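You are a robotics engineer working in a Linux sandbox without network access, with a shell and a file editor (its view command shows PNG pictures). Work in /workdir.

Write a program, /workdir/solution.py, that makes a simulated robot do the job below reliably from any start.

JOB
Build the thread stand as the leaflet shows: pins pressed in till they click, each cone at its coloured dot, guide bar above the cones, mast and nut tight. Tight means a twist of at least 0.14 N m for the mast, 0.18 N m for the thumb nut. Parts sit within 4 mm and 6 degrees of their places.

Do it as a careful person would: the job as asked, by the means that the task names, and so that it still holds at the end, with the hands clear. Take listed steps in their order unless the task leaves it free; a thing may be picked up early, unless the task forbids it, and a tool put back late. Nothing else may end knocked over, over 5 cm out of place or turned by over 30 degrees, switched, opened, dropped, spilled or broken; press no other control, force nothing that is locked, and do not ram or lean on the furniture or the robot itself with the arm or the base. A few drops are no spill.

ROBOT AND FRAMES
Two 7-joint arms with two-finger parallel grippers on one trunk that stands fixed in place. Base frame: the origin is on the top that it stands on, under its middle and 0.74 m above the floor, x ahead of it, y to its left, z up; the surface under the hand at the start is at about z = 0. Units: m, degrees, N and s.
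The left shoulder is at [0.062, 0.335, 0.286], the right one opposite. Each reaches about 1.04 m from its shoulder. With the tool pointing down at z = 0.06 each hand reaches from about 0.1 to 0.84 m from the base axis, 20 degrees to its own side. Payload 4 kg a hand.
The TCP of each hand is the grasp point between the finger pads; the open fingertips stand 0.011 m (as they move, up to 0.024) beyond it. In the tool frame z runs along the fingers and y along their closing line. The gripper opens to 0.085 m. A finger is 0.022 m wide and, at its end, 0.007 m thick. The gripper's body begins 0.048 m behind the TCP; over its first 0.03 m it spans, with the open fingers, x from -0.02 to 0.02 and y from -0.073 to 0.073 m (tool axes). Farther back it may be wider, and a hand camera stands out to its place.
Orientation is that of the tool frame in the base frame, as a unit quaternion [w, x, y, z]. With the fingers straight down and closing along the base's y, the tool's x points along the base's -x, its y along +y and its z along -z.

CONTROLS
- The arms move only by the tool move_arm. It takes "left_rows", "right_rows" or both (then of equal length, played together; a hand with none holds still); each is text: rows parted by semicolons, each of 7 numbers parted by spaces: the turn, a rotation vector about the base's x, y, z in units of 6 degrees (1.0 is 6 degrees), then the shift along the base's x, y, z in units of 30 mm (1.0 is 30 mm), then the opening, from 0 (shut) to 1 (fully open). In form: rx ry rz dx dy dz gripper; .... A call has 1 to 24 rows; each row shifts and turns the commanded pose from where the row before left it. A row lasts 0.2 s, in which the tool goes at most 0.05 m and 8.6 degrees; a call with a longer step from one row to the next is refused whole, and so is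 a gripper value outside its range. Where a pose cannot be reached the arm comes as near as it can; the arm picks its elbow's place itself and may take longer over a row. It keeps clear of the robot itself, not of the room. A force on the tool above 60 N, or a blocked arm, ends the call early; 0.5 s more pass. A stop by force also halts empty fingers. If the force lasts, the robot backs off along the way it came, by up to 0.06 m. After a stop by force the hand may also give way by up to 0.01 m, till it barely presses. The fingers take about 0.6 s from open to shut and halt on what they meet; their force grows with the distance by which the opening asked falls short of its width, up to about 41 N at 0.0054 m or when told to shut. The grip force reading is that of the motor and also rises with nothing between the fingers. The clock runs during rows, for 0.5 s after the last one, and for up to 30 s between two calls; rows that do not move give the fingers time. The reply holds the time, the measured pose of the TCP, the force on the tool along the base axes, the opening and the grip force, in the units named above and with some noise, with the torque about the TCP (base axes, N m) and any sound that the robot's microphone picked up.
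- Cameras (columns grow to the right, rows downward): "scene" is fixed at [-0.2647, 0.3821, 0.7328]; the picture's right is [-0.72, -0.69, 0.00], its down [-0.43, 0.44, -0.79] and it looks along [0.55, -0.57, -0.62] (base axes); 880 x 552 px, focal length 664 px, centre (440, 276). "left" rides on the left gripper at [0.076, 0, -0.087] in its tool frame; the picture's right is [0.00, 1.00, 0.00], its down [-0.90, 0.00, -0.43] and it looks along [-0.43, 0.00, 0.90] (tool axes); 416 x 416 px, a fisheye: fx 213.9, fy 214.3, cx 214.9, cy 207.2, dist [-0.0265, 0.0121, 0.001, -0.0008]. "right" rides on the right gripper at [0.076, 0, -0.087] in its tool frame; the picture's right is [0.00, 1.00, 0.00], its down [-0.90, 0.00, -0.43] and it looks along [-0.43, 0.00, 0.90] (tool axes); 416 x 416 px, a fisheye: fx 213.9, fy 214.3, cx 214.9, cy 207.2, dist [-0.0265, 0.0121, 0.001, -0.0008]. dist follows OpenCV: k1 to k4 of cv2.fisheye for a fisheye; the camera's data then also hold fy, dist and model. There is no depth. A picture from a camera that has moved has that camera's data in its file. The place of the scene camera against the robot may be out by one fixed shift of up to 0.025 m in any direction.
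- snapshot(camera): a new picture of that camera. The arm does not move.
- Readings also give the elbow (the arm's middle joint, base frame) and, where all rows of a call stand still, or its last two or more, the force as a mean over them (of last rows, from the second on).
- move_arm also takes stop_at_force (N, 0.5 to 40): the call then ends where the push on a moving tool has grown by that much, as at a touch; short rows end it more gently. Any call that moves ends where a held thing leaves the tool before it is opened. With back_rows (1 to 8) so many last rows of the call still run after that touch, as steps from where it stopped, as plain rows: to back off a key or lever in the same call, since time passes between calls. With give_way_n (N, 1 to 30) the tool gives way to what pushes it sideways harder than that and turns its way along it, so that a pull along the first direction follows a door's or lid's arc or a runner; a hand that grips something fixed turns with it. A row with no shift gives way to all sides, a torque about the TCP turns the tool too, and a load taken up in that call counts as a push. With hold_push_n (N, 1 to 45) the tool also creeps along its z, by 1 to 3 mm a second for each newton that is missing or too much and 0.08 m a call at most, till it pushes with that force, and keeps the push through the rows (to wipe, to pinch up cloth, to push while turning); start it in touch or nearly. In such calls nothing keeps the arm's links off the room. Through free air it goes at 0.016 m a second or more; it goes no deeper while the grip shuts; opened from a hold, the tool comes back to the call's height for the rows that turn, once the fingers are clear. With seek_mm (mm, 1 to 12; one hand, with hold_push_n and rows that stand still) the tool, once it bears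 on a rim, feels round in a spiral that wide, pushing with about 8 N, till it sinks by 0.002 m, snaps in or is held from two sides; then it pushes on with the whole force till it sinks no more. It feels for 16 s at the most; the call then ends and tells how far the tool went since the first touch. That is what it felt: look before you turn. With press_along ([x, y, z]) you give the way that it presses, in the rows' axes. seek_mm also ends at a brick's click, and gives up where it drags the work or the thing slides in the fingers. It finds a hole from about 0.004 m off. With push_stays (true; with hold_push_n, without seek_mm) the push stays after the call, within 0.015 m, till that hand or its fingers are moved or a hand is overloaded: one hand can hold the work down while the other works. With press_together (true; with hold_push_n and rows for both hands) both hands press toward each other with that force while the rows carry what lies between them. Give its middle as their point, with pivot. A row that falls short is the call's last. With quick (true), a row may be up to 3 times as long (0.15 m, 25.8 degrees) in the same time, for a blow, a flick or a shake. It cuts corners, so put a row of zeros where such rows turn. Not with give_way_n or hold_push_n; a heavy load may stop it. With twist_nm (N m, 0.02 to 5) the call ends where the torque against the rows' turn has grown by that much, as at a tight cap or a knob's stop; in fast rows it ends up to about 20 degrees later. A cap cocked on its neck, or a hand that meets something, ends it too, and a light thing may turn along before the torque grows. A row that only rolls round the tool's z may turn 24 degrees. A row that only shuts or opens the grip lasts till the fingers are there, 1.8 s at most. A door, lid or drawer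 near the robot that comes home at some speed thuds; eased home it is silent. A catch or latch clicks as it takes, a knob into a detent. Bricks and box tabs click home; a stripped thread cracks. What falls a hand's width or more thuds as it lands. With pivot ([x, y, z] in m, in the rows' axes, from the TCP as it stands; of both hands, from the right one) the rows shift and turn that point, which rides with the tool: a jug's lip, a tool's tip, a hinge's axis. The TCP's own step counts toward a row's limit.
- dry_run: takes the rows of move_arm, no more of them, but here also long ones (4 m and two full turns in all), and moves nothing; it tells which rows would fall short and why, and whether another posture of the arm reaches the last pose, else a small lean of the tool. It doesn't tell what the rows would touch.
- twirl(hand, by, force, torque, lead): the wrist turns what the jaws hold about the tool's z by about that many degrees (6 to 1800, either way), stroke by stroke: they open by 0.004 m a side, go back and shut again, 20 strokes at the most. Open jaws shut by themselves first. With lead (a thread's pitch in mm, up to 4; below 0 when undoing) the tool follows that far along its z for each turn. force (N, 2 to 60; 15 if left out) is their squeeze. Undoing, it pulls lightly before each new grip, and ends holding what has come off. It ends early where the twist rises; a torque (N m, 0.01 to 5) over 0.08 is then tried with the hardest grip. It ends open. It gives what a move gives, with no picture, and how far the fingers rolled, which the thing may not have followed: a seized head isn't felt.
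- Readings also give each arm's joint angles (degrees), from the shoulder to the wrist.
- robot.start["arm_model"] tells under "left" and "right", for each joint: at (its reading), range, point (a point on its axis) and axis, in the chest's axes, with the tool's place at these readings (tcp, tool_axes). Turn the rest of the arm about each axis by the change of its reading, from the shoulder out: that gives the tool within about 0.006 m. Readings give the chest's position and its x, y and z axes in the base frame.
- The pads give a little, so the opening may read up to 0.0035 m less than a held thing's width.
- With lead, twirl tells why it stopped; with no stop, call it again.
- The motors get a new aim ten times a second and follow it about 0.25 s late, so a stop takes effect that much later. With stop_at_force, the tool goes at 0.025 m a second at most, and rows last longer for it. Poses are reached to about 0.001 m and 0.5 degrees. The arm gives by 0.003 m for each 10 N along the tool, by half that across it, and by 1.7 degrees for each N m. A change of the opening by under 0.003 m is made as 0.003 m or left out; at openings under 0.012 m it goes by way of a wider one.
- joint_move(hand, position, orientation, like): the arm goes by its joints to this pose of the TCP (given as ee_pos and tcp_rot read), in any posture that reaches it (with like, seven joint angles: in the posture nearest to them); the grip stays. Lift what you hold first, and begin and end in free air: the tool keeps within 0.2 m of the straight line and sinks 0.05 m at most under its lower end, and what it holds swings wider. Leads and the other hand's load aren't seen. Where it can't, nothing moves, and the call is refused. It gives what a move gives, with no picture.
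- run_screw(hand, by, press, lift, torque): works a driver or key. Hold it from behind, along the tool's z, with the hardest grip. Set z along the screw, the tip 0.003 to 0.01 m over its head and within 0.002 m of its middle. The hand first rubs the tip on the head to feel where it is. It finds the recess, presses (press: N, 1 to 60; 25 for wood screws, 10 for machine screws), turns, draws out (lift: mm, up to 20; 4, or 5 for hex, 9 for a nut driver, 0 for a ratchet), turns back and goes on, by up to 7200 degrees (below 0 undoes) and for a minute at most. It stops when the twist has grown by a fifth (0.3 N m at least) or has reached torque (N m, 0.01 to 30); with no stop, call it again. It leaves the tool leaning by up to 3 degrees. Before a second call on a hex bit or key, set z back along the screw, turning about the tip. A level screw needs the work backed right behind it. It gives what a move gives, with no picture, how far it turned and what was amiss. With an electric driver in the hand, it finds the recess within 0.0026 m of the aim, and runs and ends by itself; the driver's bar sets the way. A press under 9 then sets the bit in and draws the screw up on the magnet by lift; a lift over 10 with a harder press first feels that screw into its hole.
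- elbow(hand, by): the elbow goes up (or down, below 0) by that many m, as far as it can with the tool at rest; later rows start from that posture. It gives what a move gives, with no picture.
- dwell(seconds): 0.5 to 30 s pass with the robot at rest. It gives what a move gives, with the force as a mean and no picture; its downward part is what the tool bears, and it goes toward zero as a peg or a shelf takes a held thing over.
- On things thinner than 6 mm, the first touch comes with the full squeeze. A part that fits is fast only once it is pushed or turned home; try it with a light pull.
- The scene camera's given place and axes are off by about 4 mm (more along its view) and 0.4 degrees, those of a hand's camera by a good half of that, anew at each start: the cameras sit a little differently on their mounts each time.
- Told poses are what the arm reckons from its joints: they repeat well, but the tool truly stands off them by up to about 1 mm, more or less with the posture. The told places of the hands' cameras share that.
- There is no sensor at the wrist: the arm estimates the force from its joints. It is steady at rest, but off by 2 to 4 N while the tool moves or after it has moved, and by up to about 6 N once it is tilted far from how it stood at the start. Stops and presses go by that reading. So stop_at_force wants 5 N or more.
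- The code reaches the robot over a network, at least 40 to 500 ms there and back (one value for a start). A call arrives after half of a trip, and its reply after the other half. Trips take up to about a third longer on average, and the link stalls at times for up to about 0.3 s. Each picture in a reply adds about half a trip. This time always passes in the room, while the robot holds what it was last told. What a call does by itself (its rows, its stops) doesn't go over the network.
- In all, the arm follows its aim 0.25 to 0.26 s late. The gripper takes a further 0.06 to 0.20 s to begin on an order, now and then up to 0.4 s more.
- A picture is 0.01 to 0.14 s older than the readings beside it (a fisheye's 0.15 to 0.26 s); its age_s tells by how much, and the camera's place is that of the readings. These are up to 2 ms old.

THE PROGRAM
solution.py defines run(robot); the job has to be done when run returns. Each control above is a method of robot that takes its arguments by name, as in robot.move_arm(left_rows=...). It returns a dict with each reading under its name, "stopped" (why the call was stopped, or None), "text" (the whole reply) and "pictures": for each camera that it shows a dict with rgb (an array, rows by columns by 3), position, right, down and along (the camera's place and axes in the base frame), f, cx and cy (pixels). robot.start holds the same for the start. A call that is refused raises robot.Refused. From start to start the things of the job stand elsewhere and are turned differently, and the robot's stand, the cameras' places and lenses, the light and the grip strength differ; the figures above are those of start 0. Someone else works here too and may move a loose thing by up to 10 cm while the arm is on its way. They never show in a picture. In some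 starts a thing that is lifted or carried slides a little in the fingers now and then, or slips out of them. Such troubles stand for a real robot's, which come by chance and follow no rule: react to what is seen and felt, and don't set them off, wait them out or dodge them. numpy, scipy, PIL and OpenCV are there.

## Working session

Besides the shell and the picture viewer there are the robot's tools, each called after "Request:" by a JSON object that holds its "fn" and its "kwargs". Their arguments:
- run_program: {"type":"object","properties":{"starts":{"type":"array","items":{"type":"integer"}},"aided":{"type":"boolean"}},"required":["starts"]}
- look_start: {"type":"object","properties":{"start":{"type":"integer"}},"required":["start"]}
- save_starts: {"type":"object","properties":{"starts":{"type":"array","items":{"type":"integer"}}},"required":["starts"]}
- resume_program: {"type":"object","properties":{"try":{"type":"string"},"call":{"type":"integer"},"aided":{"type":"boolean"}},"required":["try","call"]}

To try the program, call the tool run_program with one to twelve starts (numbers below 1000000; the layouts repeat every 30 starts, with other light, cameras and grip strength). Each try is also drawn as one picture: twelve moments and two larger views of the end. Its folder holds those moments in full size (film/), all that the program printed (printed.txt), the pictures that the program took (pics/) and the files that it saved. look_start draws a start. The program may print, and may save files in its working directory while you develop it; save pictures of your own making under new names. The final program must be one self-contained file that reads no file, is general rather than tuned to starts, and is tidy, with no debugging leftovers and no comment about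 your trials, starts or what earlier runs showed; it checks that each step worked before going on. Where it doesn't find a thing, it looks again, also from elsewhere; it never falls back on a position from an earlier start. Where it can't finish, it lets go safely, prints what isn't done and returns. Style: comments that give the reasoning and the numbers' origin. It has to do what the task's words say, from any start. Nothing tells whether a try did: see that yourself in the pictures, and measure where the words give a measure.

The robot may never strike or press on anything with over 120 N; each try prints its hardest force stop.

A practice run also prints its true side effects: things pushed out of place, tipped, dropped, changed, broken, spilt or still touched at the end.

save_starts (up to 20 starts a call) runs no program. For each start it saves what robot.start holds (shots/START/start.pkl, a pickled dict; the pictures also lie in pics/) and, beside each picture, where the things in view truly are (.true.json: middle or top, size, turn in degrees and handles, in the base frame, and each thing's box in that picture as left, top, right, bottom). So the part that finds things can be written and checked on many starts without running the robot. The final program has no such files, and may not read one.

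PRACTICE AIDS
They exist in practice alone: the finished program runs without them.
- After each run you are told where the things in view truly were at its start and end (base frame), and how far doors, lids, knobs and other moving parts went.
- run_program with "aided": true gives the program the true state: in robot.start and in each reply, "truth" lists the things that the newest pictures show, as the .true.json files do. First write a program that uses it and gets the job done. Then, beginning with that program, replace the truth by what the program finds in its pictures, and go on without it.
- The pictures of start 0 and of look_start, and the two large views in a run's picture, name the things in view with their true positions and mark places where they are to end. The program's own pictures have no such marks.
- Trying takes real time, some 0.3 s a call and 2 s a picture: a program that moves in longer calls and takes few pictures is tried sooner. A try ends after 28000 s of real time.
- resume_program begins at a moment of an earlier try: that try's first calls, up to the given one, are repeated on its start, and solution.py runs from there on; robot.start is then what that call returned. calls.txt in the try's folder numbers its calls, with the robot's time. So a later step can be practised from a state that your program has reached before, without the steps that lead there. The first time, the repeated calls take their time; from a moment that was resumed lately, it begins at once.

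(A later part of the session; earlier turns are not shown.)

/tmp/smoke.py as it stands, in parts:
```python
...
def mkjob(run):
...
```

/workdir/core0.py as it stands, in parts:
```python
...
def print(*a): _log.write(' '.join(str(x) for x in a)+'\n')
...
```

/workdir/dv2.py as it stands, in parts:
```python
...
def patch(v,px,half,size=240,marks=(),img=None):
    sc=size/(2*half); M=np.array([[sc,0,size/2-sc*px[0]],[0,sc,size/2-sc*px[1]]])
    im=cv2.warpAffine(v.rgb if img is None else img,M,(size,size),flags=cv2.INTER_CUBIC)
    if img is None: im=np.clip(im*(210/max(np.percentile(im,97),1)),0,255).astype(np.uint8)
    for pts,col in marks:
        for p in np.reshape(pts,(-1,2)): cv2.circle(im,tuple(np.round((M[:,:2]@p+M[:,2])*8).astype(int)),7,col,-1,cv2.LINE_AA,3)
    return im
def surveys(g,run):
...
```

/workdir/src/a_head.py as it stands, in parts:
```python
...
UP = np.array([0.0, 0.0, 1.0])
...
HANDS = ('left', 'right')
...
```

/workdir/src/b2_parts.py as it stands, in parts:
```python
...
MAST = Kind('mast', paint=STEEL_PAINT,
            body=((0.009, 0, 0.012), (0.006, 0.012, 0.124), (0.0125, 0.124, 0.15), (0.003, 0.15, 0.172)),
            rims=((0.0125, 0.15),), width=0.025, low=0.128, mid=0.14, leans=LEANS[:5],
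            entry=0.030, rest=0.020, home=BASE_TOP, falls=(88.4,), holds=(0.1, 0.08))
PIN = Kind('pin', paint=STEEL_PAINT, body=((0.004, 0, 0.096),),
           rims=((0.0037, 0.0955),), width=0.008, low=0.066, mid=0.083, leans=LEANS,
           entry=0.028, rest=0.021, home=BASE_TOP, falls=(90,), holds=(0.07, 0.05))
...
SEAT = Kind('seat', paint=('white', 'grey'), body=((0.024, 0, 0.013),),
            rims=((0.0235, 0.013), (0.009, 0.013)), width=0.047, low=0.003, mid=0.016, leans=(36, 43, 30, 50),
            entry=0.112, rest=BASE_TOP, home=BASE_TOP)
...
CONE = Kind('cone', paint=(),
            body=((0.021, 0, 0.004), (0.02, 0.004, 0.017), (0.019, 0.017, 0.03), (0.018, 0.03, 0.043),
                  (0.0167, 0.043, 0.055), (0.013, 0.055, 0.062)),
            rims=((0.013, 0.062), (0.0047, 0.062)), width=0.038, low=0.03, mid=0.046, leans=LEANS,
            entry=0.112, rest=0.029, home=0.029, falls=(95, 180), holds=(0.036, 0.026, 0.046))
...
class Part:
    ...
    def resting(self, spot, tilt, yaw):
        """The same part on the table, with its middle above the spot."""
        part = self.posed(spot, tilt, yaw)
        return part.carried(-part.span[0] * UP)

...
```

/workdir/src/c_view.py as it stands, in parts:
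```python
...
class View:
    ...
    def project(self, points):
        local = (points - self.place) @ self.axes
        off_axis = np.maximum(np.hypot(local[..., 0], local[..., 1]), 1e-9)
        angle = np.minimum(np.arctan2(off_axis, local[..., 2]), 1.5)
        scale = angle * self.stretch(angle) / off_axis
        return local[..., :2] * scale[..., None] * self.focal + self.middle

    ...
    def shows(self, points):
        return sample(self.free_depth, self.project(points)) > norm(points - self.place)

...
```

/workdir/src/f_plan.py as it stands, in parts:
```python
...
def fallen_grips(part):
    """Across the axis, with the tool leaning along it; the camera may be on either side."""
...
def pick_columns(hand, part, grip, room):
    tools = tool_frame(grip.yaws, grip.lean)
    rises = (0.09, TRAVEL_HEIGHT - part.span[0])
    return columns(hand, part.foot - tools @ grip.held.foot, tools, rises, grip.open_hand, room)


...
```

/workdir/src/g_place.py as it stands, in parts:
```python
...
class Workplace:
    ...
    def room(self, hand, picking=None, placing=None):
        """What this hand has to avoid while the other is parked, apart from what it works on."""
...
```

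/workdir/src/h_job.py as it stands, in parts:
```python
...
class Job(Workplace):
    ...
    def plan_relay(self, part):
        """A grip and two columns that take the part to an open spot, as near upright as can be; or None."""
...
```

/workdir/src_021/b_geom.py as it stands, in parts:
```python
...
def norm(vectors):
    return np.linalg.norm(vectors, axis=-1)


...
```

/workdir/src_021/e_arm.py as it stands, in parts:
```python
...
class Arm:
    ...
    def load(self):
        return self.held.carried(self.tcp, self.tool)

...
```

Request:
{"fn": "run_program", "kwargs": {"starts": [83,84,85,86,87,88,89,90]}}

```text
start 83: the program ran to its end; ended at 2961 s after 1315 calls; force stops 0; side effects: none; picture: runs/022_start83/film.png
truly, at the start (base frame, m): thread stand base middle [0.31, -0.187, 0.015], turned -90.0 degrees; cone seat middle [0.213, 0.014, 0.007], turned -82.0 degrees; thread cone middle [0.428, -0.553, 0.031], turned -82.0 degrees; spool cap middle [0.283, 0.05, 0.008], turned 44.0 degrees; cone seat middle [0.133, 0.145, 0.007], turned 77.0 degrees; thread cone middle [0.221, -0.382, 0.031], turned -51.0 degrees; spool cap middle [0.545, 0.14, 0.008], turned 0.0 degrees; cone seat middle [0.367, 0.024, 0.007], turned -61.0 degrees; thread cone middle [0.442, -0.437, 0.031], turned -101.0 degrees; spool cap middle [0.152, -0.226, 0.008], turned -28.0 degrees; cone seat middle [0.272, 0.123, 0.007], turned -34.0 degrees; thread cone middle [0.309, -0.485, 0.031], turned -113.0 degrees; spool cap middle [0.092, -0.12, 0.008], turned 42.0 degrees; guide bar middle [0.382, -0.27, 0.006], turned -90.0 degrees; mast middle [0.443, -0.317, 0.098], turned -174.0 degrees; spool pin middle [0.442, -0.088, 0.053], turned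 177.0 degrees
truly, at the end (base frame, m): thread stand base middle [0.31, -0.187, 0.015], turned -90.0 degrees; cone seat middle [0.31, -0.31, 0.023], turned -64.0 degrees; thread cone middle [0.428, -0.553, 0.031], turned -82.0 degrees; spool cap middle [0.014, -0.073, 0.008], turned 103.0 degrees; cone seat middle [0.133, 0.145, 0.007], turned 77.0 degrees; thread cone middle [0.311, -0.136, 0.06], turned -11.0 degrees; spool cap middle [0.309, -0.309, 0.099], turned -71.0 degrees; cone seat middle [0.311, -0.135, 0.023], turned -65.0 degrees; thread cone middle [0.442, -0.437, 0.031], turned -101.0 degrees; spool cap middle [0.152, -0.226, 0.008], turned -28.0 degrees; cone seat middle [0.272, 0.123, 0.007], turned -34.0 degrees; thread cone middle [0.309, -0.309, 0.06], turned -66.0 degrees; spool cap middle [0.31, -0.135, 0.099], turned 54.0 degrees; guide bar middle [0.31, -0.188, 0.172], turned -90.0 degrees; mast middle [0.31, -0.187, 0.102], turned -159.0 degrees; spool pin middle [0.442, -0.087, 0.053], turned 176.0 degrees
pin at socket 2: the part slipped out of the fingers
pin at socket 2: the right arm cannot swing there: it found no way there; nothing moved
seat at socket 2: the part slipped out of the fingers
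cap at socket 2: the part slipped out of the fingers
nut: the part slipped out of the fingers
nut: the bar does not stay above the cones
nut: the bar does not stay above the cones
nut: the bar does not stay above the cones
nut: the bar does not stay above the cones
FAILED the nut failed 5 times

start 84: the program ran to its end; ended at 4164 s after 1700 calls; force stops 0; side effects: none; picture: runs/022_start84/film.png
truly, at the start (base frame, m): thread stand base middle [0.286, -0.216, 0.015], turned -85.0 degrees; cone seat middle [0.16, -0.234, 0.007], turned -179.0 degrees; thread cone middle [0.202, -0.61, 0.031], turned -41.0 degrees; spool cap middle [0.29, -0.018, 0.008], turned 46.0 degrees; cone seat middle [0.102, -0.016, 0.007], turned -125.0 degrees; thread cone middle [0.151, -0.437, 0.031], turned 131.0 degrees; spool cap middle [0.413, 0.109, 0.008], turned -108.0 degrees; cone seat middle [0.294, 0.108, 0.007], turned 160.0 degrees; thread cone middle [0.421, -0.454, 0.031], turned -67.0 degrees; spool cap middle [0.551, 0.133, 0.008], turned -61.0 degrees; cone seat middle [0.202, 0.111, 0.007], turned 66.0 degrees; thread cone middle [0.339, -0.484, 0.031], turned -13.0 degrees; spool cap middle [0.187, -0.138, 0.008], turned 24.0 degrees; guide bar middle [0.382, -0.261, 0.006], turned -92.0 degrees; mast middle [0.452, -0.355, 0.098], turned 164.0 degrees; spool pin middle [0.451, -0.098, 0.053], turned 179.0 degrees
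truly, at the end (base frame, m): thread stand base middle [0.285, -0.216, 0.015], turned -85.0 degrees; cone seat middle [0.291, -0.268, 0.023], turned -157.0 degrees; spool cap middle [0.28, -0.164, 0.099], turned 48.0 degrees; cone seat middle [0.102, -0.016, 0.007], turned -125.0 degrees; thread cone middle [0.28, -0.164, 0.06], turned -177.0 degrees; spool cap middle [0.414, 0.112, 0.008], turned -108.0 degrees; cone seat middle [0.418, 0.108, 0.018], turned 155.0 degrees; thread cone middle [0.29, -0.267, 0.06], turned 23.0 degrees; spool cap middle [0.551, 0.133, 0.008], turned -61.0 degrees; cone seat middle [0.281, -0.165, 0.023], turned 137.0 degrees; thread cone middle [0.339, -0.484, 0.031], turned -13.0 degrees; spool cap middle [0.289, -0.268, 0.099], turned -93.0 degrees; guide bar middle [0.286, -0.217, 0.172], turned -85.0 degrees; mast middle [0.285, -0.216, 0.102], turned -129.0 degrees; spool pin middle [0.451, -0.148, 0.053], turned 180.0 degrees; spool pin middle [0.45, -0.248, 0.053], turned 180.0 degrees
pin at socket 3: the part slipped out of the fingers
seat at socket 2: the part slipped out of the fingers
seat at socket 2: the part slipped out of the fingers
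seat at socket 2: the seat is no longer where it was
seat at socket 2: the part slipped out of the fingers
yellow cone at socket 2: the part slipped out of the fingers
cap at socket 2: the part slipped out of the fingers
nut: the part slipped out of the fingers
nut: the bar does not stay above the cones
nut: the bar does not stay above the cones
nut: the bar does not stay above the cones
nut: the bar does not stay above the cones
FAILED the nut failed 5 times

start 85: the program ran to its end; ended at 1939 s after 844 calls; force stops 0; side effects: none; picture: runs/022_start85/film.png
truly, at the start (base frame, m): thread stand base middle [0.288, -0.198, 0.015], turned -87.0 degrees; cone seat middle [0.228, 0.068, 0.007], turned -95.0 degrees; thread cone middle [0.235, -0.562, 0.031], turned 176.0 degrees; spool cap middle [0.129, 0.021, 0.008], turned -134.0 degrees; cone seat middle [0.325, 0.014, 0.007], turned -64.0 degrees; thread cone middle [0.141, -0.433, 0.031], turned -150.0 degrees; spool cap middle [0.382, 0.12, 0.008], turned 176.0 degrees; cone seat middle [0.128, -0.138, 0.007], turned -23.0 degrees; thread cone middle [0.373, -0.439, 0.031], turned -81.0 degrees; spool cap middle [0.133, -0.068, 0.008], turned -58.0 degrees; cone seat middle [0.146, 0.18, 0.007], turned 107.0 degrees; thread cone middle [0.158, -0.333, 0.031], turned 127.0 degrees; spool cap middle [0.479, 0.141, 0.008], turned 173.0 degrees; guide bar middle [0.381, -0.25, 0.006], turned -90.0 degrees; mast middle [0.462, -0.334, 0.098], turned -174.0 degrees; spool pin middle [0.479, -0.105, 0.053], turned 173.0 degrees
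truly, at the end (base frame, m): thread stand base middle [0.288, -0.198, 0.015], turned -87.0 degrees; cone seat middle [0.294, -0.32, 0.023], turned 159.0 degrees; thread cone middle [0.282, -0.076, 0.06], turned -109.0 degrees; spool cap middle [0.129, 0.021, 0.008], turned -134.0 degrees; cone seat middle [0.282, -0.076, 0.023], turned -73.0 degrees; thread cone middle [0.141, -0.433, 0.031], turned -150.0 degrees; spool cap middle [0.282, -0.076, 0.099], turned 78.0 degrees; cone seat middle [0.128, -0.138, 0.007], turned -23.0 degrees; thread cone middle [0.373, -0.439, 0.031], turned -81.0 degrees; spool cap middle [0.15, -0.018, 0.008], turned -78.0 degrees; cone seat middle [0.146, 0.18, 0.007], turned 107.0 degrees; thread cone middle [0.295, -0.32, 0.06], turned 143.0 degrees; spool cap middle [0.295, -0.32, 0.099], turned -52.0 degrees; guide bar middle [0.289, -0.197, 0.172], turned -87.0 degrees; mast middle [0.288, -0.198, 0.102], turned -169.0 degrees; spool pin middle [0.479, -0.105, 0.053], turned 173.0 degrees
red cone at socket 1: the part slipped out of the fingers
cap at socket 1: the part slipped out of the fingers
cap at socket 4: the part slipped out of the fingers
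nut: the nut is no longer where it was
nut: the part slipped out of the fingers

start 86: the program ran to its end; ended at 1733 s after 820 calls; force stops 0; side effects: none; picture: runs/022_start86/film.png
truly, at the start (base frame, m): thread stand base middle [0.295, -0.135, 0.015], turned -90.0 degrees; cone seat middle [0.057, -0.091, 0.007], turned -44.0 degrees; thread cone middle [0.311, -0.498, 0.031], turned 173.0 degrees; spool cap middle [0.135, -0.041, 0.008], turned -8.0 degrees; cone seat middle [0.166, 0.213, 0.007], turned 128.0 degrees; thread cone middle [0.182, -0.344, 0.031], turned -122.0 degrees; spool cap middle [0.202, -0.101, 0.008], turned -132.0 degrees; cone seat middle [0.281, 0.107, 0.007], turned 80.0 degrees; thread cone middle [0.38, -0.451, 0.031], turned -172.0 degrees; spool cap middle [0.39, 0.156, 0.008], turned -56.0 degrees; cone seat middle [0.46, 0.171, 0.007], turned 135.0 degrees; thread cone middle [0.224, -0.429, 0.031], turned 65.0 degrees; spool cap middle [0.211, 0.012, 0.008], turned -73.0 degrees; guide bar middle [0.375, -0.205, 0.006], turned -86.0 degrees; mast middle [0.454, -0.316, 0.098], turned 178.0 degrees; spool pin middle [0.447, -0.057, 0.053], turned -177.0 degrees
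truly, at the end (base frame, m): thread stand base middle [0.295, -0.136, 0.015], turned -90.0 degrees; cone seat middle [0.057, -0.091, 0.007], turned -44.0 degrees; thread cone middle [0.311, -0.498, 0.031], turned 173.0 degrees; spool cap middle [0.135, -0.041, 0.008], turned -8.0 degrees; cone seat middle [0.295, -0.188, 0.023], turned 146.0 degrees; thread cone middle [0.296, -0.083, 0.06], turned -65.0 degrees; spool cap middle [0.295, -0.188, 0.099], turned 138.0 degrees; cone seat middle [0.295, -0.084, 0.023], turned 19.0 degrees; thread cone middle [0.295, -0.188, 0.06], turned -100.0 degrees; spool cap middle [0.295, -0.083, 0.099], turned -13.0 degrees; cone seat middle [0.122, 0.09, 0.007], turned -6.0 degrees; thread cone middle [0.224, -0.429, 0.031], turned 65.0 degrees; spool cap middle [0.182, 0.423, 0.008], turned -102.0 degrees; guide bar middle [0.295, -0.136, 0.172], turned -88.0 degrees; mast middle [0.295, -0.136, 0.102], turned -180.0 degrees; spool pin middle [0.295, -0.188, 0.064], turned 175.0 degrees
seat at socket 2: the part slipped out of the fingers
yellow cone at socket 2: the cone is no longer where it was
yellow cone at socket 2: the part slipped out of the fingers
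cap at socket 2: the part slipped out of the fingers
nut: the part slipped out of the fingers

start 87: the program ran to its end; ended at 2033 s after 857 calls; force stops 0; side effects: none; picture: runs/022_start87/film.png
truly, at the start (base frame, m): thread stand base middle [0.248, -0.017, 0.015], turned -91.0 degrees; cone seat middle [0.347, 0.16, 0.007], turned -92.0 degrees; thread cone middle [0.393, -0.476, 0.031], turned -168.0 degrees; spool cap middle [0.186, 0.234, 0.008], turned -117.0 degrees; cone seat middle [0.146, 0.356, 0.007], turned 87.0 degrees; thread cone middle [0.158, -0.119, 0.031], turned -80.0 degrees; spool cap middle [0.076, -0.055, 0.008], turned -37.0 degrees; cone seat middle [0.084, 0.054, 0.007], turned -14.0 degrees; thread cone middle [0.299, -0.317, 0.031], turned -101.0 degrees; spool cap middle [0.339, 0.093, 0.008], turned -20.0 degrees; cone seat middle [0.353, 0.26, 0.007], turned -138.0 degrees; thread cone middle [0.266, -0.24, 0.031], turned -45.0 degrees; spool cap middle [0.47, 0.274, 0.008], turned 132.0 degrees; guide bar middle [0.33, -0.106, 0.006], turned -91.0 degrees; mast middle [0.405, -0.224, 0.098], turned -177.0 degrees; spool pin middle [0.426, 0.048, 0.053], turned 175.0 degrees
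truly, at the end (base frame, m): 
pin at socket 3: the part slipped out of the fingers
blue cone at socket 4: the part slipped out of the fingers
blue cone at socket 4: no hand gets at the cone
blue cone at socket 4: no loose cone is in view
cap at socket 4: the part slipped out of the fingers
bar: the bar is no longer where it was
bar: the bar is no longer where it was
bar: the bar is no longer where it was
bar: the bar is no longer where it was
bar: the bar is no longer where it was
FAILED the bar failed 5 times

start 88: the program ran to its end; ended at 3296 s after 1238 calls; force stops 0; side effects: none; picture: runs/022_start88/film.png
truly, at the start (base frame, m): thread stand base middle [0.223, -0.031, 0.015], turned -89.0 degrees; cone seat middle [0.079, 0.073, 0.007], turned 23.0 degrees; thread cone middle [0.323, -0.437, 0.031], turned -63.0 degrees; spool cap middle [0.434, 0.195, 0.008], turned 90.0 degrees; cone seat middle [0.196, 0.276, 0.007], turned -90.0 degrees; thread cone middle [0.142, -0.247, 0.031], turned -174.0 degrees; spool cap middle [0.32, 0.157, 0.008], turned 76.0 degrees; cone seat middle [-0.001, 0.103, 0.007], turned 27.0 degrees; thread cone middle [0.254, -0.243, 0.031], turned 6.0 degrees; spool cap middle [0.122, 0.256, 0.008], turned -158.0 degrees; cone seat middle [0.268, 0.267, 0.007], turned -106.0 degrees; thread cone middle [0.283, -0.314, 0.031], turned 31.0 degrees; spool cap middle [0.196, 0.187, 0.008], turned 119.0 degrees; guide bar middle [0.333, -0.082, 0.006], turned 93.0 degrees; mast middle [0.417, -0.197, 0.098], turned -174.0 degrees; spool pin middle [0.432, 0.061, 0.053], turned 179.0 degrees
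truly, at the end (base frame, m): thread stand base middle [0.223, -0.031, 0.015], turned -89.0 degrees; cone seat middle [0.079, 0.073, 0.007], turned 23.0 degrees; thread cone middle [0.222, 0.092, 0.06], turned -62.0 degrees; spool cap middle [0.225, -0.153, 0.099], turned -18.0 degrees; cone seat middle [0.222, 0.091, 0.023], turned -83.0 degrees; thread cone middle [0.142, -0.247, 0.031], turned -174.0 degrees; spool cap middle [0.223, 0.091, 0.099], turned 110.0 degrees; cone seat middle [-0.001, 0.103, 0.007], turned 27.0 degrees; thread cone middle [0.254, -0.243, 0.031], turned 6.0 degrees; spool cap middle [0.122, 0.256, 0.008], turned -158.0 degrees; cone seat middle [0.225, -0.153, 0.023], turned -63.0 degrees; thread cone middle [0.225, -0.152, 0.06], turned 21.0 degrees; spool cap middle [0.397, 0.163, 0.008], turned 66.0 degrees; guide bar middle [0.223, -0.031, 0.172], turned 91.0 degrees; mast middle [0.223, -0.031, 0.102], turned -121.0 degrees; spool pin middle [0.432, 0.011, 0.053], turned 179.0 degrees
pin at socket 4: the part slipped out of the fingers
blue cone at socket 4: the part slipped out of the fingers
cap at socket 4: the part slipped out of the fingers
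cap at socket 1: the part slipped out of the fingers
nut: the part slipped out of the fingers
nut: the bar does not stay above the cones
nut: the bar does not stay above the cones
nut: the bar does not stay above the cones
nut: the bar does not stay above the cones
FAILED the nut failed 5 times

start 89: the program ran to its end; ended at 3132 s after 1290 calls; force stops 0; side effects: none; picture: runs/022_start89/film.png
truly, at the start (base frame, m): thread stand base middle [0.281, -0.195, 0.015], turned -92.0 degrees; cone seat middle [0.244, 0.05, 0.007], turned 19.0 degrees; thread cone middle [0.288, -0.598, 0.031], turned 106.0 degrees; spool cap middle [0.456, 0.057, 0.008], turned 133.0 degrees; cone seat middle [0.277, 0.129, 0.007], turned -41.0 degrees; thread cone middle [0.181, -0.411, 0.031], turned -31.0 degrees; spool cap middle [0.14, 0.097, 0.008], turned 127.0 degrees; cone seat middle [0.105, -0.018, 0.007], turned 136.0 degrees; thread cone middle [0.391, -0.466, 0.031], turned 10.0 degrees; spool cap middle [0.378, 0.032, 0.008], turned 95.0 degrees; cone seat middle [0.154, -0.174, 0.007], turned -165.0 degrees; thread cone middle [0.302, -0.431, 0.031], turned 29.0 degrees; spool cap middle [0.398, -0.077, 0.008], turned -76.0 degrees; guide bar middle [0.378, -0.272, 0.006], turned -90.0 degrees; mast middle [0.447, -0.371, 0.098], turned 178.0 degrees; spool pin middle [0.468, -0.053, 0.053], turned -175.0 degrees
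truly, at the end (base frame, m): thread stand base middle [0.277, -0.195, 0.015], turned -95.0 degrees; cone seat middle [0.289, -0.074, 0.023], turned -41.0 degrees; thread cone middle [0.288, -0.073, 0.06], turned -173.0 degrees; spool cap middle [0.456, 0.057, 0.008], turned 133.0 degrees; cone seat middle [0.277, 0.129, 0.007], turned -41.0 degrees; spool cap middle [0.288, -0.074, 0.099], turned 49.0 degrees; cone seat middle [0.105, -0.018, 0.007], turned 136.0 degrees; thread cone middle [0.391, -0.466, 0.031], turned 10.0 degrees; spool cap middle [0.266, -0.317, 0.099], turned -72.0 degrees; cone seat middle [0.265, -0.317, 0.023], turned -168.0 degrees; thread cone middle [0.267, -0.317, 0.06], turned 20.0 degrees; spool cap middle [0.186, 0.207, 0.008], turned 23.0 degrees; guide bar middle [0.277, -0.195, 0.172], turned -91.0 degrees; mast middle [0.277, -0.195, 0.102], turned -109.0 degrees; spool pin middle [0.468, -0.053, 0.053], turned -176.0 degrees; spool pin middle [0.472, -0.103, 0.053], turned -176.0 degrees
pin at socket 4: the part slipped out of the fingers
seat at socket 1: the part slipped out of the fingers
seat at socket 1: the fingers did not close on the seat
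red cone at socket 1: the part slipped out of the fingers
cap at socket 1: the part slipped out of the fingers
cap at socket 4: the part slipped out of the fingers
nut: the part slipped out of the fingers
nut: the bar does not stay above the cones
nut: the bar does not stay above the cones

start 90: the program ran to its end; ended at 3093 s after 1283 calls; force stops 0; side effects: none; picture: runs/022_start90/film.png
truly, at the start (base frame, m): thread stand base middle [0.245, -0.135, 0.015], turned -90.0 degrees; cone seat middle [0.364, 0.034, 0.007], turned 3.0 degrees; thread cone middle [0.368, -0.571, 0.031], turned 122.0 degrees; spool cap middle [0.162, -0.007, 0.008], turned -55.0 degrees; cone seat middle [0.362, 0.188, 0.007], turned 100.0 degrees; thread cone middle [0.186, -0.42, 0.031], turned -45.0 degrees; spool cap middle [0.072, -0.099, 0.008], turned 70.0 degrees; cone seat middle [0.253, 0.136, 0.007], turned -102.0 degrees; thread cone middle [0.371, -0.415, 0.031], turned -117.0 degrees; spool cap middle [0.429, 0.19, 0.008], turned -54.0 degrees; cone seat middle [0.14, 0.082, 0.007], turned -57.0 degrees; thread cone middle [0.279, -0.483, 0.031], turned -69.0 degrees; spool cap middle [0.121, -0.186, 0.008], turned 146.0 degrees; guide bar middle [0.328, -0.205, 0.006], turned -91.0 degrees; mast middle [0.409, -0.285, 0.098], turned 164.0 degrees; spool pin middle [0.413, -0.036, 0.053], turned -178.0 degrees
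truly, at the end (base frame, m): thread stand base middle [0.245, -0.135, 0.015], turned -90.0 degrees; cone seat middle [0.245, -0.013, 0.023], turned -16.0 degrees; thread cone middle [0.443, -0.414, 0.018], turned -12.0 degrees; spool cap middle [0.162, -0.007, 0.008], turned -55.0 degrees; cone seat middle [0.244, -0.256, 0.023], turned 70.0 degrees; thread cone middle [0.186, -0.42, 0.031], turned -45.0 degrees; spool cap middle [0.072, -0.099, 0.008], turned 70.0 degrees; cone seat middle [0.253, 0.136, 0.007], turned -102.0 degrees; thread cone middle [0.374, -0.55, 0.031], turned -150.0 degrees; spool cap middle [0.244, -0.257, 0.099], turned -112.0 degrees; cone seat middle [0.14, 0.082, 0.007], turned -57.0 degrees; thread cone middle [0.246, -0.258, 0.06], turned -69.0 degrees; spool cap middle [0.121, -0.186, 0.008], turned 146.0 degrees; guide bar middle [0.244, -0.136, 0.172], turned 91.0 degrees; mast middle [0.245, -0.135, 0.102], turned -14.0 degrees; spool pin middle [0.415, -0.086, 0.053], turned -178.0 degrees
mast: the part slipped out of the fingers
mast: it is not on its stud
mast: the fingers did not close on the mast
red cone at socket 1: the cone is no longer where it was
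red cone at socket 1: the part slipped out of the fingers
red cone at socket 1: no hand gets at the cone
red cone at socket 1: no hand gets at the cone
red cone at socket 1: no hand gets at the cone
FAILED the red cone at socket 1 failed 5 times
cap at socket 4: the part slipped out of the fingers
bar: the bar is no longer where it was
bar: it does not go on
bar: the fingers met something on their way down
nut: the part slipped out of the fingers
```

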